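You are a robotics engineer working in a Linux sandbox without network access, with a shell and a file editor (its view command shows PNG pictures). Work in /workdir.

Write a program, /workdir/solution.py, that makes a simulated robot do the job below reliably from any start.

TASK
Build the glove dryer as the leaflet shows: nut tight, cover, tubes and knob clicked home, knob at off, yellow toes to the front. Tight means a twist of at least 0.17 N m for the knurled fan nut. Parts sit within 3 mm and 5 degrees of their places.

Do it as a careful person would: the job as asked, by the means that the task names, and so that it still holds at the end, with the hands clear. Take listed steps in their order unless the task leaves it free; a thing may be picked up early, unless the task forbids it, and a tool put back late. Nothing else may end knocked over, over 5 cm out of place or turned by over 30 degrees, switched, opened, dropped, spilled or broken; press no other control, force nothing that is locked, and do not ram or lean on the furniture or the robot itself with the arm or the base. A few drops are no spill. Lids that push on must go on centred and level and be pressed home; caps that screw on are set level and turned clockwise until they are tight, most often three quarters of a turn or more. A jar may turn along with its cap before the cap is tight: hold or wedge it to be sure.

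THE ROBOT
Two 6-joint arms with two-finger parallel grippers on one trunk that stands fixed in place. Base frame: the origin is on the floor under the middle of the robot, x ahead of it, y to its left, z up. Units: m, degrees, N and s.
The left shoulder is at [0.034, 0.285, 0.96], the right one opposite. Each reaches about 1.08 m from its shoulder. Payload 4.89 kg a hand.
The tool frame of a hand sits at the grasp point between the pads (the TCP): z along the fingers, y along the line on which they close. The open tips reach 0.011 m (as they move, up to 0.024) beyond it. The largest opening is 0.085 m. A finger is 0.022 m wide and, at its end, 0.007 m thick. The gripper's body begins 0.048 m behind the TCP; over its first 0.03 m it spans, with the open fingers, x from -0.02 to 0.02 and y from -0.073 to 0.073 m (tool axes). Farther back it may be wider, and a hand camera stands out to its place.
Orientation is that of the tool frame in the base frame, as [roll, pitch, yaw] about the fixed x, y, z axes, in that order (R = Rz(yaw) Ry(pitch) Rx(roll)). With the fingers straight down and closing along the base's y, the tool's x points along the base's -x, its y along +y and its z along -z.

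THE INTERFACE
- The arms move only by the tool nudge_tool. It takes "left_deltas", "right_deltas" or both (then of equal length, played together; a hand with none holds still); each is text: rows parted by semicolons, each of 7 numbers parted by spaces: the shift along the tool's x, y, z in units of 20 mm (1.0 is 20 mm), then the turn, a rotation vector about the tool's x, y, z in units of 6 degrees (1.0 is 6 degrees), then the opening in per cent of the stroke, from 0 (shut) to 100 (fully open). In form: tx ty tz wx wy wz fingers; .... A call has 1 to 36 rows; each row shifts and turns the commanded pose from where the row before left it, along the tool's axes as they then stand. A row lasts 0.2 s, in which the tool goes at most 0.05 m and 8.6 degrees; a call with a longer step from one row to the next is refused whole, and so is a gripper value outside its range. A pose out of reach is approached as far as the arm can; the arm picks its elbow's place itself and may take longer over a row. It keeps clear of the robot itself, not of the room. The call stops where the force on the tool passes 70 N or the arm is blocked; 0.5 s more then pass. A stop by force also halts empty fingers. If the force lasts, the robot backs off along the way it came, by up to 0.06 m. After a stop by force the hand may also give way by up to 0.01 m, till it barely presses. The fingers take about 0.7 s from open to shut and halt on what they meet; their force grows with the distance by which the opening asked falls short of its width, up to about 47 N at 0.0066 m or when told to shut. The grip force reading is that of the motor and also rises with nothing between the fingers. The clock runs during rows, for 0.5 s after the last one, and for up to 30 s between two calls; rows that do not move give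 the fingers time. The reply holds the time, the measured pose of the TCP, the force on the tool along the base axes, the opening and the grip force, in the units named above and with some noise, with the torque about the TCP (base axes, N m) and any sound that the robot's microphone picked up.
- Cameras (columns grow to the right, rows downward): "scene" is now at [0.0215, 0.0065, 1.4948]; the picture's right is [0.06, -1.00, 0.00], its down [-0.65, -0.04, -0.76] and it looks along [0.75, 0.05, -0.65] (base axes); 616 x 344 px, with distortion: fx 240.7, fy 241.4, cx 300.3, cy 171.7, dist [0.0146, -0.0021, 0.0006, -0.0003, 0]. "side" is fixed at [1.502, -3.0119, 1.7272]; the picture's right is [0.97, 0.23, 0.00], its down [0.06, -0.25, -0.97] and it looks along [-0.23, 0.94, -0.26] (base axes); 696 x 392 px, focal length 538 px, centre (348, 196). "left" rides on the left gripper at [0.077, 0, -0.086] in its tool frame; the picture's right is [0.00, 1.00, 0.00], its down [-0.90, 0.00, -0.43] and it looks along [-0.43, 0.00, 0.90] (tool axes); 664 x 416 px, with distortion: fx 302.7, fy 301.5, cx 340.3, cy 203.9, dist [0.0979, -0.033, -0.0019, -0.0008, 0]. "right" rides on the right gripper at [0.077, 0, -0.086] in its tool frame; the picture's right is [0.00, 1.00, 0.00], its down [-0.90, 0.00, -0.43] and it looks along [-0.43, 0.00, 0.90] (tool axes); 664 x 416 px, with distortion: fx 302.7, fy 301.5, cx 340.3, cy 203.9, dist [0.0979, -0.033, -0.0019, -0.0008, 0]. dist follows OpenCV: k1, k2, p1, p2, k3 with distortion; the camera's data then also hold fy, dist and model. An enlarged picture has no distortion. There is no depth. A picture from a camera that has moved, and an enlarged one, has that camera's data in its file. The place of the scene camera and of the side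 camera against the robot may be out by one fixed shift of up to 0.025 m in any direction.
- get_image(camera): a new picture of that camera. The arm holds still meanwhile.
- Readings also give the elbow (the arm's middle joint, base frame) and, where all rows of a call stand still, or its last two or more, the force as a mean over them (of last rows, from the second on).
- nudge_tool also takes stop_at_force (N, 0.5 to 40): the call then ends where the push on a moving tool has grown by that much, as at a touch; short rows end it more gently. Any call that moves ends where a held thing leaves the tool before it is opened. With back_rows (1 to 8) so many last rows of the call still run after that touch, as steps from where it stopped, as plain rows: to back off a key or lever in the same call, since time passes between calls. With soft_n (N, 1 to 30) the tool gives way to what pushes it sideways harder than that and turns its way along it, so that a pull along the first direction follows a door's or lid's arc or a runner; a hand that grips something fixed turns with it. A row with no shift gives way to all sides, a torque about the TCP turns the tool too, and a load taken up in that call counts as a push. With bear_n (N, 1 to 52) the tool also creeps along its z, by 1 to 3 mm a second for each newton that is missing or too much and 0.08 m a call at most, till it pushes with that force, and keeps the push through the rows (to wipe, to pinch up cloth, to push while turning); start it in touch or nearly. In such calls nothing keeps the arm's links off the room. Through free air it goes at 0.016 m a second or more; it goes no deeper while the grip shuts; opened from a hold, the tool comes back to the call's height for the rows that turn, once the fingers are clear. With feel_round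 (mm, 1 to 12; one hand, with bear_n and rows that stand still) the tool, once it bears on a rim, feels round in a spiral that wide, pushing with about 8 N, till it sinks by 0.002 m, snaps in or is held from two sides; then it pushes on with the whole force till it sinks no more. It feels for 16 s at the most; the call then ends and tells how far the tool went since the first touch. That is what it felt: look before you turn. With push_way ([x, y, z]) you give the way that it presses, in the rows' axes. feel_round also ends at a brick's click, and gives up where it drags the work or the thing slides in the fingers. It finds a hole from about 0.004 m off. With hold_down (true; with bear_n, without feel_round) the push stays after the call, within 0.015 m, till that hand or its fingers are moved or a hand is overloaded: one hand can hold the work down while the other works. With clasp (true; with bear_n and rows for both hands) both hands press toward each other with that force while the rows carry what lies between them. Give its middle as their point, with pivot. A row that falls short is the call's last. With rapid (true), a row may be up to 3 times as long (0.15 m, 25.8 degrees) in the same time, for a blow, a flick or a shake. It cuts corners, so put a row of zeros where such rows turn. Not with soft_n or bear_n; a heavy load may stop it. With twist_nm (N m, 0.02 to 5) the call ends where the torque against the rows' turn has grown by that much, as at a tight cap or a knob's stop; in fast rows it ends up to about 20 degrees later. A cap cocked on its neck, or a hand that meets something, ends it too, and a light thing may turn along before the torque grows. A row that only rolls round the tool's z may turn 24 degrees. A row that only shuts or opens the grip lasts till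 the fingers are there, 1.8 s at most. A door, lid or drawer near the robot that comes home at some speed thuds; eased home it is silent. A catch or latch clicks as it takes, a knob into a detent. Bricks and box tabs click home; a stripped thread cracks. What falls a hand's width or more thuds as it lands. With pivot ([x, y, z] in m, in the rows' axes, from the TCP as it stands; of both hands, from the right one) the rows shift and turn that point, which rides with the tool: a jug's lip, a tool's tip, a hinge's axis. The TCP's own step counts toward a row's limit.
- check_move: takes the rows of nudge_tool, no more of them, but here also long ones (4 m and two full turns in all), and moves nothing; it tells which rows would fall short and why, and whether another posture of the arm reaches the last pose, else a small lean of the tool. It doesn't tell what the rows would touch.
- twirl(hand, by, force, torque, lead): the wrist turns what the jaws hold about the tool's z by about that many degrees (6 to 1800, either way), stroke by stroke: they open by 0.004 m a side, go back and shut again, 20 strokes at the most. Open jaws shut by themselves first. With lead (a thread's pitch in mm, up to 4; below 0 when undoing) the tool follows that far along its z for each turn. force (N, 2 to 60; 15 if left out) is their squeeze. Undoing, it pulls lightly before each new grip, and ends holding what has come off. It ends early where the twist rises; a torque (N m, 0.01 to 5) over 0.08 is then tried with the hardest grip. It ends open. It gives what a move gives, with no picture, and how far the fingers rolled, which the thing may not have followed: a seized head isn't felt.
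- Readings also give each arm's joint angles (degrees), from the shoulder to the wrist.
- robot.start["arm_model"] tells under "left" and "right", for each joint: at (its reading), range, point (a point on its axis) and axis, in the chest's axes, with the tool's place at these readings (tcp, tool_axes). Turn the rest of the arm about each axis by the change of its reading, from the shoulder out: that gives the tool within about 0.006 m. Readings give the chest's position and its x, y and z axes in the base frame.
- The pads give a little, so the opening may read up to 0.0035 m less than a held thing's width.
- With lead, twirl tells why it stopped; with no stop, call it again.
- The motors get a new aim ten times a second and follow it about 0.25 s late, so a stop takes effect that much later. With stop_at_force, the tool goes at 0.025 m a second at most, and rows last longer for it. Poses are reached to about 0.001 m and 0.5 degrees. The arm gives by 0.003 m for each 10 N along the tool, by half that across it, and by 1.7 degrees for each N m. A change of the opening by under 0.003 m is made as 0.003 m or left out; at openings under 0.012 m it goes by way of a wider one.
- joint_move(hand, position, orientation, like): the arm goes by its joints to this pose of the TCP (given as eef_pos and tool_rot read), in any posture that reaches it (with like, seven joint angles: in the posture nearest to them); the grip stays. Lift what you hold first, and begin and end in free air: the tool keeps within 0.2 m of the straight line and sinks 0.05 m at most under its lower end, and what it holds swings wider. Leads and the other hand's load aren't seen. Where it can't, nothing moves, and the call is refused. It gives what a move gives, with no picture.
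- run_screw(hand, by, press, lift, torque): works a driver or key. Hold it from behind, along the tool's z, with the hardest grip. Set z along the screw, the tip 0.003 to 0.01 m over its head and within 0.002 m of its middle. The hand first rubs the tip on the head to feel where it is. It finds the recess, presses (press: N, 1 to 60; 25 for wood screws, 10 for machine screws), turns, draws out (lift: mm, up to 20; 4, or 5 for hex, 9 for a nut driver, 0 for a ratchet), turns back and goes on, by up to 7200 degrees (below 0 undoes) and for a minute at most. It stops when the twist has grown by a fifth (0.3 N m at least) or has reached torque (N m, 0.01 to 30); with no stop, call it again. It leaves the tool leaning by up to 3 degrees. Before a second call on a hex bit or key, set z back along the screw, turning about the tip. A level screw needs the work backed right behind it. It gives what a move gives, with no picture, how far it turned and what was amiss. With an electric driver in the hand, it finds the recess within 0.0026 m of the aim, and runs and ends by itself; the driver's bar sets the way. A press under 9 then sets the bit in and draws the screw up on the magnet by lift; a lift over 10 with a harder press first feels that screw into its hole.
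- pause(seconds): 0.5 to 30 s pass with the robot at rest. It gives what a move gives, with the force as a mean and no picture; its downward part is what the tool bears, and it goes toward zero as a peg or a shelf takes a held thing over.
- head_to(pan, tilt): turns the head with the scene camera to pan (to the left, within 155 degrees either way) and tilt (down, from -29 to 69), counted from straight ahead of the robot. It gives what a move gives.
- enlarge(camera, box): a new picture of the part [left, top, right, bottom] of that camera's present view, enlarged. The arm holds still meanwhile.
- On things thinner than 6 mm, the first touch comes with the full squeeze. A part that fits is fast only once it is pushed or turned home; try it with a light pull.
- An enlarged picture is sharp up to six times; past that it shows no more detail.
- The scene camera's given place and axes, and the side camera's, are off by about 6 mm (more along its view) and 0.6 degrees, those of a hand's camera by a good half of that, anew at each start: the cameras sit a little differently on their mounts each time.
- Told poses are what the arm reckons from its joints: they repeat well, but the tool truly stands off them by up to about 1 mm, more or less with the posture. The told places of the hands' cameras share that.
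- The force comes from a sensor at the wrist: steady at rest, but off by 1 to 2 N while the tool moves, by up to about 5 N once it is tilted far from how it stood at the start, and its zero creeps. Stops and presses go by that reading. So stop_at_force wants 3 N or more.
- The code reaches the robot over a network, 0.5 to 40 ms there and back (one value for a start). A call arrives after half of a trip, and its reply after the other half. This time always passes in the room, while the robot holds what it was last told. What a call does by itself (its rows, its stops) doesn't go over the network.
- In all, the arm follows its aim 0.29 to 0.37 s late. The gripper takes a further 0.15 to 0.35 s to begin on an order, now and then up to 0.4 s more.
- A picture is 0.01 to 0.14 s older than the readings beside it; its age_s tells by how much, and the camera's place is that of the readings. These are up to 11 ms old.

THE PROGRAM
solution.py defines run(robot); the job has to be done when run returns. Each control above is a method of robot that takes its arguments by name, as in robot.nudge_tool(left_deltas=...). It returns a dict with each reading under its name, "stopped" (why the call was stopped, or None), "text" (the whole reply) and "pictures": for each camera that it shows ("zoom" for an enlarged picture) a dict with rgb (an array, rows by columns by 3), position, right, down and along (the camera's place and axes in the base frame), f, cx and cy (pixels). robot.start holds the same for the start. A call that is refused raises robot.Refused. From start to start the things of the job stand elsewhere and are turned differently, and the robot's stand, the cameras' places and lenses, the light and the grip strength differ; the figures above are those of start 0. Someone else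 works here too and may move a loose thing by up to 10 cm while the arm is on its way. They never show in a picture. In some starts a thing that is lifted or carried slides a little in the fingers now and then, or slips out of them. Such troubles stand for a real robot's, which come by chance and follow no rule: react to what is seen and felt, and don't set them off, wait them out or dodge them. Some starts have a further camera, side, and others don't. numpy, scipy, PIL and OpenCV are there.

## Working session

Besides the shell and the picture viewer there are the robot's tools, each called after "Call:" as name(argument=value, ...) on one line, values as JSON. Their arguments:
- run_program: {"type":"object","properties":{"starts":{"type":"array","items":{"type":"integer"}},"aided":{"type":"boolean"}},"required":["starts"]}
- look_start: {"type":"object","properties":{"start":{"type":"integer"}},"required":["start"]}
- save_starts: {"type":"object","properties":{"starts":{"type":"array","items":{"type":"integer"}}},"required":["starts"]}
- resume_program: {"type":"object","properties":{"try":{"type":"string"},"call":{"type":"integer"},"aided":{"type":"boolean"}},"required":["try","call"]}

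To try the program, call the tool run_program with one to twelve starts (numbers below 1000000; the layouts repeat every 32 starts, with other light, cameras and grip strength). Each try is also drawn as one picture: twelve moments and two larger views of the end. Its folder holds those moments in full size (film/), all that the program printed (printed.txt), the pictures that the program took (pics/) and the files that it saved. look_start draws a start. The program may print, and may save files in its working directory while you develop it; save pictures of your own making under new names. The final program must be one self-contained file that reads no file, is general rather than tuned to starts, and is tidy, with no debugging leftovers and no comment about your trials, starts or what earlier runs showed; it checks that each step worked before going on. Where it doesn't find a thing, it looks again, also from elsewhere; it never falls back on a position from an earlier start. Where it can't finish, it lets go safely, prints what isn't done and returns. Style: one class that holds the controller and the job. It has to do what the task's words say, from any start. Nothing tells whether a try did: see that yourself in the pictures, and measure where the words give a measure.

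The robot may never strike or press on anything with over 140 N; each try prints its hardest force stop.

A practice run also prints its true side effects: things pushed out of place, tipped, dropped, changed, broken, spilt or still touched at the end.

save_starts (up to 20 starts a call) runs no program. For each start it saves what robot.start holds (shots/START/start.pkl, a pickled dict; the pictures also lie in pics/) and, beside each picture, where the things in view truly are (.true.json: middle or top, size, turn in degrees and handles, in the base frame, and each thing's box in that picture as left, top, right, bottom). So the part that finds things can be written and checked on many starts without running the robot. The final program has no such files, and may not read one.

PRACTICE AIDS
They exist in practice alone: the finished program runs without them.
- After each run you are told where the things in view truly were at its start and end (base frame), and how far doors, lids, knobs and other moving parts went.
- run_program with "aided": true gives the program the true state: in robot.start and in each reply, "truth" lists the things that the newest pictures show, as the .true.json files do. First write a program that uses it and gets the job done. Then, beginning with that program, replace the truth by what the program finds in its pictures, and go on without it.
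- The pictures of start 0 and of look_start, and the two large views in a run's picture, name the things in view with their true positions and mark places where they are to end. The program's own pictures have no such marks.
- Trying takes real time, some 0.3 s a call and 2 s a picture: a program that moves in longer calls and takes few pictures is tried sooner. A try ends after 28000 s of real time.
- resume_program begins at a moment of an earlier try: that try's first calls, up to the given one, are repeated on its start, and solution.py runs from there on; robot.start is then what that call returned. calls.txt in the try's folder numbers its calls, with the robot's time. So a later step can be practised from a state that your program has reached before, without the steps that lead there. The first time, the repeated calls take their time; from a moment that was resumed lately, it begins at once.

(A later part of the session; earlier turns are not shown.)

```bash
cd /workdir && cat src/e_plan.py
```

```text
# --------------------------------------------------------------------------------------
# Planning grips and routes. A scene has the map of the table and the lumps that stand on it.
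# --------------------------------------------------------------------------------------

CLUTTER_HEIGHT, LEAFLET_HEIGHT, LEAFLET_LEAN = 0.065, 0.31, 0.2
ARM_RADIUS, MOVE_COST = 0.058, 2.5


def room_at(scene, points, radii=0.0):
    """The room between balls and the things on the table. Unknown clutter never quite rules a place out."""
    height = points[..., 2] - scene.table.height
    leaflet = np.maximum(cell_values(scene.table.leaflet, points) + LEAFLET_LEAN * height, height - LEAFLET_HEIGHT)
    clutter = np.maximum(cell_values(scene.table.clutter, points), height - CLUTTER_HEIGHT)
    known = np.minimum(distance_to(scene.lumps, points), leaflet)
    return np.minimum(known - radii, np.maximum(clutter - radii, 3 * MM))


def clearances(scene, tools, chains, balls):
    """For each tool pose the room left round the finger ends, and round the rest of the hand and arm."""
    forearm = [share * chains[:, 0] + (1 - share) * chains[:, 1] for share in (0.2, 0.4, 0.7)]
    centres = np.concatenate([apply(tools, balls[..., :3]), chains, np.stack(forearm, 1)], 1)
    # Up on the dryer the arm needs more room, as it sags when it presses a part home.
    arm = ARM_RADIUS + 0.025 * ramp((tools[:, 2, 3] - scene.table.height) / MM, DECK - 3, DECK + 14)
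    radii = np.concatenate([np.broadcast_to(balls[..., 3], (len(tools), balls.shape[-2])), np.tile(arm[:, None], 7)], 1)
    over_table = centres[..., 2] - radii - scene.table.height
    # The finger ends may come closer to what is under them than to what is beside them.
    centres[:, :FINGER_BALLS, 2] += 5 * MM
    room = room_at(scene, centres, radii)
    fingers = np.where(over_table[:, :FINGER_BALLS] > 0.5 * MM, room[:, :FINGER_BALLS], 0)
    return fingers.min(1), np.minimum(room, over_table)[:, FINGER_BALLS:].min(1)


def shortfall(values, enough, scale):
    return (np.maximum(enough - values, 0) / scale) ** 2


def tool_costs(scene, hand, tools, holds, lift, slack=0.0):
    """How awkward it is to come to each tool pose with its grip and to lift from there.

    The cost is infinite where the arm does not reach, or where the hand lacks more room than slack.
    """
    backs = np.reshape([(0, grip.clear / 2, grip.clear, grip.back) for grip in holds], (-1, 4)).T
    stations = np.concatenate([[shift(0, 0, lift) @ tools], tools @ shift(0, 0, -backs)])
    joints, usable, chains = solve_arm(hand, stations)
    costs, usable = np.full(len(tools), np.inf), np.flatnonzero(usable[:-1].all(0))
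    if len(usable):
        balls, joints = np.stack([holds[k].balls for k in usable]), joints[0, usable]
        fingers, body = np.min([clearances(scene, at[usable], chain[usable], balls)
                                for at, chain in zip(stations, chains)], 0)
        elbow, bend, roll = joints[:, 2], np.abs(joints[:, 4] - 90), np.abs(joints[:, 5])
        cost = (((180 - lean(tools[usable])) / 35) ** 2 + shortfall(elbow, 28, 12) + shortfall(elbow, 12, 3)
                + 0.001 * roll + shortfall(-roll, -150, 25) + shortfall(-bend, -45, 15)
                + shortfall(fingers, 7 * MM, 2.5 * MM) + shortfall(body, 18 * MM, 7 * MM))
        costs[usable] = np.where((fingers + slack > 1.5 * MM) & (body + slack > 2 * MM), cost, np.inf)
    return costs


def grip_costs(scene, hand, part_kind, holds, poses, lift, as_it_is=False):
    """For each pose of a part and each grip: how awkward it is, and which of the part's spins suits it best."""
    alike = poses[:, None] @ part_kind.spins[:1 if as_it_is else None]
    grip_poses = np.stack([grip.pose for grip in holds])
    jaws_slope, fingers_slope = (alike[..., 2, :3] @ grip_poses[:, :3, axis].T for axis in (1, 2))
    costs = np.full(jaws_slope.shape, np.inf)
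    sensible = np.argwhere((np.abs(jaws_slope) < (0.9 if as_it_is else 0.4)) & (fingers_slope < -0.15))
    for first in range(0, len(sensible), 2000):
        pose, spin, grip = sensible[first:first + 2000].T
        tools = alike[pose, spin] @ grip_poses[grip]
        costs[pose, spin, grip] = tool_costs(scene, hand, tools, [holds[k] for k in grip], lift)
        # A flat part is hard to locate from a camera that sees it edge-on.
        if part_kind.mesh.centre[2] < 10 * MM:
            costs[pose, spin, grip] += shortfall(tools[:, 2, :3] @ CAMERA_MOUNT[:3, 3], 0.06, 0.03)
    return costs.min(1), costs.argmin(1)


def options(scene, part_kind, poses, lift=0.014, holds=None):
    """grip_costs for these holds or all of a kind's grips, with the left hand and then with the right one."""
    holds = holds or part_kind.grips
    both = [grip_costs(scene, hand, part_kind, holds, poses, lift) for hand in HANDS]
    costs, spins = (np.concatenate(halves, 1) for halves in zip(*both))
    return Record(poses=poses, costs=costs + [grip.penalty for grip in holds * 2], spins=spins)


def pick_cost(scene, part_kind, pose):
    return options(scene, part_kind, pose[None]).costs.min()


def best_hold(scene, part_kind, holds, poses, lift):
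    """The hand and grip that suit a part best at all of these poses, and its first pose spun to suit; or None."""
    found = options(scene, part_kind, np.stack(poses), lift, holds)
    choice = np.argmin(found.costs.sum(0))
    if np.isinf(found.costs[:, choice]).any():
        return None
    return HANDS[choice // len(holds)], holds[choice % len(holds)], poses[0] @ part_kind.spins[found.spins[0, choice]]


def site_options(scene, place, base):
    found = options(scene, place.kind, (base @ place.pose)[None], place.travel + 5 * MM)
    if place.kind is NUT:
        found.costs[:, [lean(grip.pose) < 177 for grip in NUT.grips * 2]] = np.inf
    return found


def rest_like(part_kind, pose):
    """The way to rest that a part has at this pose, or comes to once nothing props it up."""
    tipped = shift(*-pose[:3, 3]) @ pose
    if part_kind.propped and 15 < lean(pose) < 165:
        tipped = twist(np.r_[0, 0, 0, unit(np.cross(UP, pose[:3, 2])) * (90 - lean(pose))]) @ tipped
    return rest_on(part_kind.mesh, tipped, 360)


def resting_places(scene, part_kind, rest, count):
    """Poses in that rest on free spots of the table that both arms reach as well as may be."""
    points = grid_points(scene.table.height + 0.01)[::4, ::4].reshape(-1, 3)
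    room = np.minimum(room_at(scene, points), cell_values(scene.table.edge, points))
    room -= norm(apply(rest.pose, part_kind.mesh.corners)[:, :2]).max()
    farther = np.maximum(*(norm((points - shoulder_of(hand))[:, :2]) for hand in HANDS))
    worth = np.where(room > 0.012, 3 * np.minimum(room, 0.06) - np.maximum(farther, 0.78), -np.inf)
    spots = []
    while len(spots) < count and np.isfinite(worth.max()):
        spots.append(shift(*points[np.argmax(worth), :2], scene.table.height))
        worth[norm(points - spots[-1][:3, 3]) < 0.07] = -np.inf
    turns = turn("z", np.arange(0, rest.period or 1, 30))
    return (np.reshape(spots, (-1, 1, 4, 4)) @ turns @ rest.pose).reshape(-1, 4, 4)


def plan_move(scene, part, place, base, by_way_of_table=False):
    """The first move on the easiest way to bring a part to its place: straight there, or to a new grip."""
    part_kind = part.kind
    states = [options(scene, part_kind, part.pose[None], part.lift), site_options(scene, place, base)]
    least = states[0].costs.min() + states[1].costs.min() + MOVE_COST
    move = first_move(part_kind, states, by_way_of_table)
    for rest, count in zip(part_kind.rests[:3], (6, 3, 3)):
        detour = MOVE_COST * (1 if rest is part_kind.rests[0] else 1.8)
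        if move.cost > least + detour and abs(lean(rest.pose) - 180) > 1:
            states.append(options(scene, part_kind, resting_places(scene, part_kind, rest, count)))
            move = first_move(part_kind, states, by_way_of_table)
    move.part, move.place = part, place if move.final else None
    return move


def first_move(part_kind, states, by_way_of_table):
    """The first link of the cheapest chain of grips that leads from the first state to the second."""
    poses, costs, spins = map(np.concatenate, zip(*((state.poses, state.costs, state.spins) for state in states)))
    shared = costs[:, np.isfinite(costs).sum(0) > 1]
    links = np.array([(row + shared).min(1, initial=np.inf) for row in shared]) + MOVE_COST
    links[:, 0] = np.inf
    if by_way_of_table:
        links[0, 1] = np.inf
    to_go = np.where(np.arange(len(costs)) == 1, 0, np.inf)
    for _ in range(3):
        to_go = np.minimum(to_go, (links + to_go).min(1))
    target = np.argmin(links[0] + to_go)
    choice = np.argmin(costs[0] + costs[target])
    hand, grip = divmod(choice, len(part_kind.grips))
    start, end = (poses[state] @ part_kind.spins[spins[state, choice]] for state in (0, target))
    cost = links[0, target] + to_go[target]
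    return Record(cost=cost, effort=costs[0, choice] if np.isfinite(cost) else cost, hand=HANDS[hand],
                  grip=part_kind.grips[grip], start=start, end=end, final=target == 1)


def lattice(*axes):
    return np.array(list(itertools.product(*axes)), float)


def pinches(part, hand, near=None):
    """Grips by the finger ends on any two opposite sides of a part, also askew, as far as that hand reaches.

    They are sought coarsely all round, or finely near one of them.
    """
    mesh, found = part.kind.mesh, []
    points, normals = surface_points(mesh, np.arange(len(mesh.areas)), 2500)
    middle = apply(part.pose, [mesh.centre])[0]
    if near:
        ways = near.way + lattice((-7, 0, 7), (-3, -1, 2), (-9, 0, 9))
        grid = near.tip + lattice(range(-6, 7, 3), range(-4, 5, 2)) * MM
    else:
        ways = lattice(range(-45, 31, 15), range(25, 56, 5), (0, 167, 193))
        grid = lattice(range(-60, 61, 6), range(-60, 25, 4)) * MM
    for yaw, tilt, roll in ways:
        frame = shift(*middle) @ hand_down(heading(middle - shoulder_of(hand)) + yaw, tilt) @ turn("z", roll)
        tips = grid[solve_arm(hand, frame @ shift(grid[:, 0], 0, grid[:, 1] - 25 * MM))[1]]
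        frame = inverse(part.pose) @ frame
        x, y, z = apply(inverse(frame), points).T
        for tip_x, tip_z in tips:
            between = np.flatnonzero((np.abs(x - tip_x) < 8 * MM) & (np.abs(z - tip_z + 18 * MM) < 15 * MM))
            if len(between) < 25:
                continue
            low, high = y[between].min(), y[between].max()
            first, second = (between[np.abs(y[between] - end) < 1.2 * MM] for end in (low, high))
            inward, outward = -unit(normals[first].mean(0)), unit(normals[second].mean(0))
            across = unit(inward + outward)
            taper, skew = np.degrees(np.arccos(np.clip([inward @ outward, across @ frame[:3, 1]], -1, 1)))
            if taper < 35 and skew < 33 and high - low < STROKE - 12 * MM:
                width = min((points[second].mean(0) - points[first].mean(0)) @ across, high - low)
                penalty = 3 + (skew / 20) ** 2 + (taper / 7) ** 2 + shortfall(len(between), 120, 60)
                found.append(Record(pose=frame @ shift(tip_x, (low + high) / 2, tip_z - finger_reach(width)),
                                    width=width, opening=min(round(high - low + PLAY + skew / 3 * MM, 3), STROKE),
                                    squeeze=part.kind.grips[0].squeeze, penalty=penalty,
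                                    way=(yaw, tilt, roll), tip=(tip_x, tip_z)))
    return [grip for grip in found if clears_part(fitted(grip, mesh), part.kind.lumps)]


def pinch_costs(scene, part, hand, holds, slack=0.0):
    tools = part.pose @ np.reshape([grip.pose for grip in holds], (-1, 4, 4))
    return tool_costs(scene, hand, tools, holds, part.lift, slack) + [grip.penalty for grip in holds]


def good_pinches(scene, part, hand):
    """The finely sought pinches round those that nearly or really fit into the scene."""
    holds, seeds = pinches(part, hand), {}
    costs = pinch_costs(scene, part, hand, holds, 6 * MM)
    for k in np.argsort(costs)[:np.isfinite(costs).sum()]:
        seeds.setdefault(holds[k].way, holds[k])
    return [grip for seed in list(seeds.values())[:4] for grip in [seed, *pinches(part, hand, seed)]]


def plan_fetch(scene, part):
    """A move that brings a part which is too far away for a proper grip to a nearer spot of the table."""
    ends, best = resting_places(scene, part.kind, rest_like(part.kind, part.pose), 4), Record(cost=np.inf)
    for hand in HANDS:
        holds = good_pinches(scene, part, hand)
        efforts = pinch_costs(scene, part, hand, holds)
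        for k in np.argsort(efforts)[:5]:
            setting_down = tool_costs(scene, hand, ends @ holds[k].pose, [holds[k]] * len(ends), part.lift)
            costs = efforts[k] + setting_down + 2 * MOVE_COST
            if costs.min(initial=np.inf) < best.cost:
                best = Record(cost=costs.min(), effort=efforts[k], hand=hand, grip=holds[k], part=part,
                              start=part.pose, end=ends[np.argmin(costs)], place=None)
    return best


def plan_slide(table, dryer, parts, part):
    """Two shifts of the dryer along its sides after which a part that it screens can be fetched; none if in vain."""
    points = np.concatenate([apply(other.pose, other.kind.mesh.corners) for other in parts])
    others = [entry for other in parts if other is not part for entry in lumps_at(other.pose, other.kind.lumps)]
    gap, best, least = min(distance_to(dryer.lumps[:1], points).min() - 1 * MM, 8 * MM), [], 17.0

    def is_clear(legs):
        path = np.cumsum(np.repeat(legs, 16, 0) / 16, 0)
        return distance_to(dryer.lumps[:1], points - path[:, None]).min() > gap

    for x, y in sorted(lattice(*[np.arange(-4, 5) * 0.04] * 2), key=norm)[1:]:
        along, across = x * dryer.pose[:3, 0], y * dryer.pose[:3, 1]
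        end, cost = shift(*along + across), 10 * (abs(x) + abs(y))
        corners = apply(end @ dryer.pose, BASE.mesh.corners)
        clear = [legs for legs in ([along, across], [across, along]) if is_clear(legs)]
        if (clear and cost + 3 + 2 * MOVE_COST < least
                and min(cell_values(table.edge, corners).min(), cell_values(table.leaflet, corners).min()) > 0):
            cost += plan_fetch(Record(table=table, lumps=others + lumps_at(end, dryer.lumps)), part).cost
            if cost < least:
                best, least = clear[0], cost
    return best


def raised(hand, pose, height, pull=0.0):
    """The pose lifted to that height and drawn toward the shoulder, by more if the reach calls for it."""
    inward = unit((shoulder_of(hand) - pose[:3, 3])[:2])
    pulls = pull + np.arange(0, 0.3, 0.004)
    poses = shift(pulls * inward[0], pulls * inward[1], max(height - pose[2, 3], 0)) @ pose
    return poses[np.argmax(solve_arm(hand, poses)[0][:, 2] > 12)]


def fall_risk(table, feet):
    """The chance that a part ends on the floor if it slips while its foot is at these points."""
    inland, height = cell_values(table.edge, feet) + 0.03, np.maximum(feet[..., 2] - table.height, 0)
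    return 0.5 * np.exp(np.minimum(-2 * inland / (height + 0.02), 0.7))


def leg_length(hand, starts, ends):
    """How far the hand's outer parts travel between poses."""
    turns = np.abs(solve_arm(hand, starts)[0] - solve_arm(hand, ends)[0])[..., 3:].sum(-1)
    return norm((ends - starts)[..., :3, 3]) + 0.08 * np.radians(turns)


def plan_route(scene, hand, start, goal, opening, cargo):
    """Poses to pass from start to goal, and the least room on the way.

    cargo are points of a held part, which is carried low and well inside the table's edges.
    A route leads over a pose above its start, one on the way and one above its goal.
    """
    balls, table, laden = hand_balls(opening), scene.table, len(cargo) > 0
    heights = table.height + np.array([0.03, 0.055, 0.085, 0.12, 0.17, 0.22, 0.28, 0.34, 0.42][0 if laden else 5:])

    def feet(tools):
        points = apply(tools, cargo if laden else np.zeros((1, 3)))
        return np.concatenate([points[..., :2].mean(-2), points[..., 2:].min(-2)], -1)

    def room_of(tools):
        _, usable, chains = solve_arm(hand, tools)
        room = np.minimum(*clearances(scene, tools, chains, balls))
        if laden:
            room = np.min([room, room_at(scene, apply(tools, cargo)).min(1), feet(tools)[:, 2] - table.height], 0)
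        return np.where(usable | (norm((tools[:, None] - [start, goal])[..., :3, 3]).min(1) < 1e-4), room, -1.0)

    def above(pose):
        poses = [raised(hand, pose, height + pose[2, 3] - feet(pose)[2], pull)
                 for height in heights for pull in (0, 0.07, 0.2)]
        return np.unique([pose] + poses, axis=0)

    def plain_costs(starts, ends):
        shares, length = np.linspace(0.05, 0.95, 10)[:, None, None, None], leg_length(hand, starts[:, None], ends)
        risk = fall_risk(table, (1 - shares) * feet(starts)[:, None] + shares * feet(ends)).mean(0)
        return (length + 0.05 * (length > 1e-6)) * (1 + 30 * laden * risk)

    layers = [start[None], above(start), above(start), above(goal), goal[None]]
    if laden:
        spots = grid_points(0)[::20, ::20][table.edge[::20, ::20] > 0.06]
        turned = blend(hand, start, goal, np.array([0, 0.5, 1]))
        waypoints = shift(*spots.T)[:, None, None] @ shift(0, 0, heights[:5])[:, None]
        poses = (waypoints @ shift(*-feet(turned).T) @ turned).reshape(-1, 4, 4)
        layers[2] = np.concatenate([layers[2], poses[room_of(poses) > 0.025]])
    costs, rooms = [plain_costs(*pair) for pair in zip(layers, layers[1:])], {}
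    end_rooms = room_of(np.stack([start, goal]))
    # A leg is only checked for room once it is part of the route that seems best.
    while True:
        totals = costs[0].T[:, :, None] + costs[1][:, :, None] + costs[2] + costs[3][:, 0]
        picks = (0, *np.unravel_index(np.argmin(totals), totals.shape), 0)
        legs = [(k, picks[k], picks[k + 1]) for k in range(4) if costs[k][picks[k], picks[k + 1]] > 1e-6]
        unchecked = [leg for leg in legs if leg not in rooms]
        if not unchecked:
            return Record(cost=totals.min(), vias=[layers[k + 1][j] for k, _, j in legs[:-1]],
                          room=min((rooms[leg] for leg in legs), default=0.0))
        k, i, j = unchecked[0]
        ends = layers[k][i], layers[k + 1][j]
        tools = blend(hand, *ends, np.linspace(0, 1, 2 + int(leg_length(hand, *ends) / 0.015)))
        room = room_of(tools)
        wanted = np.minimum(0.03, (end_rooms + 0.25 * norm((tools[:, None] - [start, goal])[..., :3, 3])).min(1))
        rooms[k, i, j] = (room - np.minimum(wanted, 0)).min()
        costs[k][i, j] += 0.2 * min(shortfall(room, wanted - 1 * MM, 5 * MM).max(), 200) + 50 * (rooms[k, i, j] < 0)


def outer_points(part_kind, pose):
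    """A few points that span a part, for keeping it clear while it is carried."""
    ways = turn("z", np.arange(0, 360, 45))[:, :3, 0]
    points = []
    for place, (half_x, half_y, half_z, rounding) in lumps_at(pose, part_kind.lumps):
        round_about = np.sign(ways.round(3)) * [half_x - rounding, half_y - rounding, 0] + rounding * ways
        points += [apply(place, round_about + [0, 0, z]) for z in np.linspace(-half_z, half_z, 2 + int(half_z / 0.025))]
    return np.concatenate(points)
```

```bash
cd /workdir && sed -n 80,200p runs/030_start3154/log.txt; cat dev/t_pinch.py
```

```text
  #73 t86  R2 <0.7330 -0.0917 0.8751 l180 h-165> w35.6/0.0 g50 F[0 0 0] {'stop_at_force': 6} 
  #74 t88  R11 <0.7333 -0.0917 0.8670 l180 h-165> w35.6/0.0 g50 F[1 0 1] {'stop_at_force': 3.5} STOP stopped in row 11 (right hand): the force on the tool changed by as much as was asked; the commanded pose now lies on the row's line, as far along as 
  let_go()
    #75 t90  R3 <0.7334 -0.0917 0.8670 l179 h-165> w50.4/50.0 g0 F[1 0 0]  
    #76 t92  R6 <0.7325 -0.0910 0.9268 l180 h-165> w50.4/50.0 g0 F[0 0 0]  
next_move([[fan <0.0000 0.0000 0.0650 l0 h0>]]) = MOVE(boot nozzle right <1.1275 -0.2817 0.7400 l0 h2> tool<1.1187 -0.2999 0.8035 l133 h174> w65 -> <0.7480 0.2600 0.7400 l0 h32> tool<0.7494 0.2399 0.8035 l133 h-156> cost 20.8 table) cpu 1.0
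pick(MOVE(boot nozzle right <1.1275 -0.2817 0.7400 l0 h2> tool<1.1187 -0.2999 0.8035 l133 h174> w65 -> <0.7480 0.2600 0.7400 l0 h32> tool<0.7494 0.2399 0.8035 l133 h-156> cost 20.8 table))
  park(left)
  plan_route() = route(room 8 cost 0.68 <1.0055 -0.3128 0.9600 l133 h174>) 
  #77 t95  R8 <1.0056 -0.3121 0.9623 l133 h174> w85.2/85.0 g0 F[ 0  0 -1]  
  #78 t96  R1 <1.0055 -0.3120 0.9600 l133 h174> w85.2/85.0 g0 F[-1  0 -1]  
  #79 t98  R4 <1.0750 -0.3053 0.8440 l133 h174> w85.2/85.0 g0 F[ 0  0 -1]  
  look_at_part(right, [boot nozzle <1.1275 -0.2817 0.7400 l0 h2>])
    see [view46] fit(sup 0.80 match 0.92 seen 163 vals [-2.3 -0.2 -0.   0.   0.  -0.7  0.2])
    now [boot nozzle <1.1254 -0.2819 0.7400 l0 h1>] est-true [-1.3  0.1  0.1] yaw 0.1
  #81 t99  R1 <1.1038 -0.3010 0.8156 l133 h173> w85.2/85.0 g0 F[-1  0 -1]  
  #82 t100  R4 <1.1165 -0.3007 0.8034 l133 h173> w85.2/85.0 g0 F[ 0  0 -1] {'stop_at_force': 6} 
  #83 t102  R3 <1.1164 -0.3001 0.8057 l133 h172> w67.2/0.0 g50 F[-1  0  2]  
  #84 t103  R5 <1.1166 -0.2998 0.8114 l133 h172> w55.6/0.0 g0 F[-1  0 -2] {'stop_at_force': 8} STOP stopped in row 4 (right hand): the held thing left the tool; the commanded pose is now the measured one
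  find_in_hand() = fit(sup 0.15 match 0.29 seen 123 vals [ 0.   0.  -1.5  0.  -0.1 -0.  -0.9]) 
     <1.1257 -0.2812 0.7443 l0 h1> moved [ 0.1  0.1 -1.5  0.  -0.1 -0. ] est-true [-32.  -19.3   4.3] yaw 77.9
PRINT trying again, as the boot nozzle slipped out of the fingers
free_hands()
  #86 t106  R5 <1.0800 -0.3033 0.8456 l133 h172> w0.0/0.0 g40 F[-1 -1 -2] {'stop_at_force': 15} 
survey()
  park(left)
  park(right)
    plan_route() = route(room 11 cost 1.02 <1.0106 -0.3114 0.9600 l133 h172>) 
    #87 t108  R3 <1.0108 -0.3119 0.9590 l133 h172> w0.0/0.0 g39 F[ 0  0 -2]  
    #88 t111  R14 <0.4199 -0.4490 1.1217 l180 h-180> w0.0/0.0 g40 F[0 0 0]  
  #89 t113  L7 <0.4996 0.1798 1.1203 l180 h179> w85.2/85.0 g0 F[-2  0  0] R7 <0.4999 -0.1799 1.1202 l180 h-179> w85.2/85.0 g0 F[0 0 0]  
  #94 t115  L5 <0.6605 0.1801 1.1204 l180 h-146> w85.2/85.0 g0 F[-2 -1 -1] R5 <0.6605 -0.1801 1.1200 l180 h146> w85.2/85.0 g0 F[ 0  0 -1]  
  #99 t117  L5 <0.7802 0.1798 1.1196 l175 h174> w85.2/85.0 g0 F[-2  0  0] R5 <0.7800 -0.1800 1.1204 l175 h-174> w85.2/85.0 g0 F[0 0 0]  
  #104 t119  L4 <0.8305 0.2007 1.1196 l158 h-166> w85.2/85.0 g0 F[-1  0  0] R4 <0.8303 -0.2002 1.1204 l158 h166> w85.2/85.0 g0 F[0 0 0]  
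  #109 t120  L5 <0.8297 0.4200 1.1199 l162 h174> w85.2/85.0 g0 F[0 0 0] R5 <0.8299 -0.4203 1.1194 l162 h-174> w85.2/85.0 g0 F[ 0  0 -1]  
  #114 t122  L6 <0.7400 0.4397 1.1199 l180 h-146> w85.2/85.0 g0 F[-1  0  0] R6 <0.7399 -0.4398 1.1198 l180 h146> w85.2/85.0 g0 F[1 0 0]  
  #119 t124  L6 <0.6198 0.4402 1.1193 l180 h169> w85.2/85.0 g0 F[-2  0  0] R6 <0.6203 -0.4396 1.1194 l180 h-169> w85.2/85.0 g0 F[0 0 1]  
  #124 t126  L5 <0.4802 0.4202 1.1191 l180 h-151> w85.2/85.0 g0 F[-1  1  0] R5 <0.4802 -0.4203 1.1199 l180 h151> w85.2/85.0 g0 F[0 0 0]  
  take_stock([32])
    base [8] fit(sup 0.65 match 0.72 seen 3343 vals [ 0.1 -0.   0.   0.  -0.   0.1 -0. ]) est-true [0.4 0.  0. ] yaw 0.0
  base <0.8674 -0.1840 0.7400 l0 h-95> est-true [0.4 0.  0. ] yaw 0.0 parts 18 of 18
     [fan <0.7230 0.0726 0.7400 l0 h0>] 0.77 est-true [ 0.  -0.4  0. ] yaw 0.0
     [collar <1.0282 0.0203 0.7400 l0 h-0>] 0.70 est-true [1.2 0.3 0. ] yaw -0.0
     [fan nut <0.6848 -0.0163 0.7400 l0 h-0>] 0.69 est-true [-0.2 -0.3  0.5] yaw -0.0
     [glove nozzle <0.8514 -0.4181 0.7400 l0 h109>] 0.67 est-true [ 0.4 -0.1  0.5] yaw -0.9
     [collar <0.7724 0.1471 0.7400 l0 h-0>] 0.67 est-true [0.4 0.1 0. ] yaw -0.0
     [collar <0.6913 0.1703 0.7400 l0 h0>] 0.67 est-true [ 0.3 -0.7  0. ] yaw 0.0
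     [filter <0.8468 0.3129 0.7400 l0 h0>] 0.67 est-true [ 0.8 -0.1  0. ] yaw 0.0
     [long tube <1.0328 0.1936 0.7580 l90 h-81>] 0.57 est-true [ 0.4  0.2 -0. ] yaw -0.0
     [glove nozzle <0.8109 0.0208 0.7400 l0 h13>] 0.66 est-true [ 0.9 -0.2  0.5] yaw 1.3
     [knob <0.6911 -0.1230 0.7400 l0 h-26>] 0.66 est-true [ 1.1 -0.   0.2] yaw 1.4
     [short tube <0.8679 0.1625 0.7580 l90 h79>] 0.65 truth-
     [cartridge <1.0215 -0.1440 0.7400 l0 h1>] 0.64 est-true [0.5 0.  0. ] yaw 0.4
     [short tube <0.9036 0.0088 0.7580 l90 h-103>] 0.63 truth-
     [collar <0.6894 0.3549 0.7400 l0 h-0>] 0.63 est-true [ 0.4 -0.1  0. ] yaw -0.0
     [long tube <0.7329 -0.0912 0.7400 l0 h15>] 0.52 truth-
     [boot nozzle <0.7741 0.4196 0.7400 l0 h127>] 0.59 est-true [0.  0.7 0.1] yaw 0.2
     [cover <0.6801 -0.2318 0.7400 l0 h-0>] 0.57 est-true [1.1 0.2 0.5] yaw -0.0
     [boot nozzle <1.1805 -0.2770 0.7400 l0 h-56>] 0.54 est-true [ 1.  -0.3  0.1] yaw 0.9
next_move([[fan <0.0000 0.0000 0.0650 l0 h0>]]) = MOVE(cartridge right <1.0215 -0.1440 0.7400 l0 h1> tool<1.0155 -0.1441 0.7884 l160 h-179> w16 -> <0.6680 -0.0600 0.7400 l0 h-60> tool<0.6650 -0.0548 0.7884 l160 h120> cost 7.6 table) 
pick(MOVE(cartridge right <1.0215 -0.1440 0.7400 l0 h1> tool<1.0155 -0.1441 0.7884 l160 h-179> w16 -> <0.6680 -0.0600 0.7400 l0 h-60> tool<0.6650 -0.0548 0.7884 l160 h120> cost 7.6 table))
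  park(left)
  plan_route() = route(room 31 cost 0.83 <0.9278 -0.1644 0.9600 l160 h-179>) 
  #129 t142  R12 <0.9274 -0.1648 0.9577 l160 h-179> w30.0/30.0 g0 F[0 0 0]  
  #130 t143  R1 <0.9275 -0.1646 0.9611 l160 h-179> w30.0/30.0 g0 F[0 0 0]  
  #131 t144  R4 <0.9946 -0.1445 0.8459 l160 h-178> w30.0/30.0 g0 F[0 0 0]  
  look_at_part(right, [cartridge <1.0215 -0.1440 0.7400 l0 h1>])
    see [view80] fit(sup 0.74 match 0.67 seen 99 vals [-1.3 -0.1 -0.  -0.   0.  -0.1  0.4])
    now [cartridge <1.0201 -0.1440 0.7400 l0 h1>] est-true [-0.9 -0.   0. ] yaw 0.3
  #133 t145  R1 <1.0057 -0.1445 0.8129 l160 h-179> w30.0/30.0 g0 F[ 0  0 -1]  
  #134 t147  R6 <1.0140 -0.1439 0.7880 l160 h-179> w30.0/30.0 g0 F[0 0 0] {'stop_at_force': 6} 
  #135 t149  R3 <1.0140 -0.1441 0.7882 l160 h-179> w16.0/0.0 g51 F[0 0 0]  
  #136 t151  R5 <1.0141 -0.1441 0.8027 l160 h-179> w16.0/0.0 g50 F[ 0  0 -1] {'stop_at_force': 8} 
set_down(<0.6680 -0.0600 0.7400 l0 h-60>)
  bring_over(<0.6680 -0.0600 0.7400 l0 h-60>, 0.045)
    plan_route() = route(room 14 cost 1.67 <1.0026 -0.1475 0.9082 l160 h-179> <0.7767 0.0220 0.9100 l165 h148>) cpu 2.4
    #137 t155  R5 <1.0028 -0.1476 0.9084 l160 h-179> w16.0/0.0 g51 F[ 0  0 -1]  
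    #138 t158  R12 <0.7764 0.0222 0.9107 l165 h149> w16.0/0.0 g51 F[ 0  0 -1]  
    #139 t160  R7 <0.6650 -0.0553 0.8336 l160 h120> w16.0/0.0 g51 F[0 1 0]  
    find_in_hand() = fit(sup 0.74 match 0.80 seen 132 vals [ 0.3 -0.1  1.1 -0.2  0.1  0.  -0.1]) 
       <0.6681 -0.0611 0.7866 l0 h-60> moved [ 0.2 -0.3  1.1 -0.2  0.1  0. ] est-true [-0.9 -0.   0.6] yaw 0.3
  plan_route() = route(room 8 cost 0.20 ) 
  #141 t162  R2 <0.6654 -0.0545 0.7956 l160 h120> w16.0/0.0 g51 F[1 0 0] {'stop_at_force': 6} 
  #142 t165  R11 <0.6653 -0.0543 0.7881 l160 h120> w16.0/0.0 g51 F[0 0 1] {'stop_at_force': 3.5} STOP stopped in row 10 (right hand): the force on the tool changed by as much as was asked; the commanded pose now lies on the row's line, as far along as 
  let_go()
    #143 t166  R3 <0.6653 -0.0543 0.7881 l160 h120> w29.6/30.0 g0 F[0 0 0]  
    #144 t168  R6 <0.6544 -0.0367 0.8445 l160 h120> w29.6/30.0 g0 F[1 0 0]  
next_move([[fan <0.0000 0.0000 0.0650 l0 h0>]]) = MOVE(fan right <0.7230 0.0726 0.7400 l0 h15> tool<0.7230 0.0726 0.7644 l180 h-165> w42 -> <0.8674 -0.1840 0.8050 l0 h10> tool<0.8674 -0.1840 0.8294 l180 h-170> cost 2.5 site) 
pick(MOVE(fan right <0.7230 0.0726 0.7400 l0 h15> tool<0.7230 0.0726 0.7644 l180 h-165> w42 -> <0.8674 -0.1840 0.8050 l0 h10> tool<0.8674 -0.1840 0.8294 l180 h-170> cost 2.5 site))
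  park(left)
  plan_route() = route(room 45 cost 0.33 ) 
  #145 t172  R10 <0.7219 0.0728 0.8240 l180 h-165> w56.8/56.0 g0 F[0 0 0]  
  look_at_part(right, [fan <0.7230 0.0726 0.7400 l0 h15>])
    see [view82] fit(sup 0.86 match 1.00 seen 167 vals [-0.8  0.   0.   0.  -0.  -0.   1. ])
    now [fan <0.7222 0.0726 0.7400 l0 h15>] est-true [-0.8 -0.4  0. ] yaw 0.0
  #147 t173  R1 <0.7217 0.0726 0.7830 l180 h-165> w56.8/56.0 g0 F[0 0 1]  
  #148 t174  R4 <0.7221 0.0726 0.7647 l180 h-165> w56.8/56.0 g0 F[0 0 1] {'stop_at_force': 6} 
  #149 t176  R3 <0.7221 0.0726 0.7648 l180 h-165> w41.2/0.0 g51 F[0 0 0]  
  #150 t178  R4 <0.7218 0.0729 0.7782 l180 h-165> w41.2/0.0 g51 F[ 0  0 -1] {'stop_at_force': 8} 
install([fan <0.0000 0.0000 0.0650 l0 h0>], <0.8674 -0.1840 0.8050 l0 h10>)
  bring_over(<0.8674 -0.1840 0.8050 l0 h10>, 0.064)
    plan_route() = route(room 14 cost 1.02 <0.7799 0.1000 0.8848 l180 h-165>) 
    #151 t180  R5 <0.7795 0.0999 0.8847 l180 h-165> w41.2/0.0 g50 F[0 0 0]  
    #152 t183  R12 <0.8673 -0.1843 0.8946 l180 h-170> w41.2/0.0 g50 F[0 0 0]  
    find_in_hand() = fit(sup 0.74 match 0.99 seen 135 vals [-0.2 -0.1  0.2  0.  -0.7  0.   0.9]) 
       <0.8673 -0.1844 0.8701 l1 h10> moved [-0.1 -0.1  0.2  0.  -0.7  0. ] est-true [-0.8 -0.4  0.1] yaw -0.0
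  base [view83] fit(sup 0.67 match 0.86 seen 303 vals [-1.  -0.1  0.   0.  -0.  -0.1  0. ]) est-true [-0.5 -0.1  0. ] yaw -0.0
  insert([fan <0.0000 0.0000 0.0650 l0 h0>], <0.8667 -0.1839 0.8296 l179 h-170>)
    plan_route() = route(room 10 cost 0.12 ) 
    #154 t185  R2 <0.8664 -0.1841 0.8634 l179 h-170> w41.2/0.0 g50 F[0 0 1] {'stop_at_force': 6} 
    #155 t190  R23 <0.8661 -0.1840 0.8301 l179 h-170> w41.2/0.0 g51 F[0 0 3] {'stop_at_force': 4} 
    #156 t192  R5 <0.8662 -0.1839 0.8300 l180 h-170> w41.2/0.0 g50 F[-1  0  5] {'bear_n': 5.0} 
    #157 t193  R5 <0.8668 -0.1838 0.8300 l180 h-170> w41.2/0.0 g50 F[ 0 -1 10] {'bear_n': 10.0} 
    #158 t195  R6 <0.8664 -0.1837 0.8300 l179 h-170> w41.2/0.0 g50 F[0 0 3] {'bear_n': 3} 
  SEAT fan True miss [-0.3  0.2  0.4] tilt 1 fast False
  let_go()
    #159 t197  R3 <0.8666 -0.1836 0.8282 l179 h-170> w56.0/56.0 g0 F[0 0 0]  
    #160 t199  R6 <0.8668 -0.1845 0.8898 l179 h-170> w56.0/56.0 g0 F[0 0 0]  
secure([fan <0.0000 0.0000 0.0650 l0 h0>])
  base [view84] fit(sup 0.65 match 0.60 seen 354 vals [ 0.1  0.   0.   0.  -0.   0.   0. ]) est-true [-0.4 -0.   0. ] yaw -0.0
  find_at_place() = fit(sup 0.93 match 0.96 seen 157 vals [-0.1  0.3  0.2  0.1 -0.6 -0.   1.1] beside 0.4 above 0.2 lean 0.6 turned 0.0) 
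exec(open('/workdir/dev/vis.py').read())
def state(run,k):
    d=pickle.load(open(sorted(glob.glob('/workdir/runs/%s/v/state*.pkl'%run))[k],'rb')); j=GloveDryer.__new__(GloveDryer); j.steps=leaflet_steps(); j.places=[p for st in j.steps for p in st]
    j.base=d['base']; j.table=pickle.load(open('/workdir/runs/%s/v/%s'%(run,d['tablefile']),'rb')); j.load=None; j.built=BASE.mesh; j.cover=j.places[3]; j.slides=[np.zeros(3)]
    j.parts=[loose(K[n],p,*e) for (n,p),e in zip(d['parts'],d['extra'])]
    for p,f in zip(j.places,d['filled']): p.filled=f
    return j
def show(scene,part,hand,n=5):
    holds=good_pinches(scene,part,hand); c=pinch_costs(scene,part,hand,holds)
    for k in np.argsort(c)[:n]:
        if not np.isfinite(c[k]): break
        g=holds[k]; T=part.pose@g.pose; J,u,ch=solve_arm(hand,T[None]); f,b=clearances(scene,T[None],ch,g.balls)
        print('  cost %.1f pen %.1f w %.0f open %.0f way %s tip %s tool %s elbow %.0f body %.0f'%(c[k],g.penalty,g.width*1e3,g.opening*1e3,np.round(g.way),np.round(np.array(g.tip)*1e3),T[:3,3],J[0,2],b[0]*1e3),*['%s %.0f'%(a,getattr(g,a)) for a in('taper','skew') if hasattr(g,a)])
if __name__=='__main__':
  for run,k in (('029_start3154',1),('029_start3026',1),('029_start3095',0),('029_start3063',0)):
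    j=state(run,k); part=max(j.parts,key=lambda p:p.pose[0,3]); print(run,part.kind.name,part.pose[:3,3])
    show(j.scene(part),part,'right')
    print(' no base'); show(Record(table=j.table,lumps=lumps_at(shift(0,1,0)@j.base,BASE.lumps)),part,'right',3)
```

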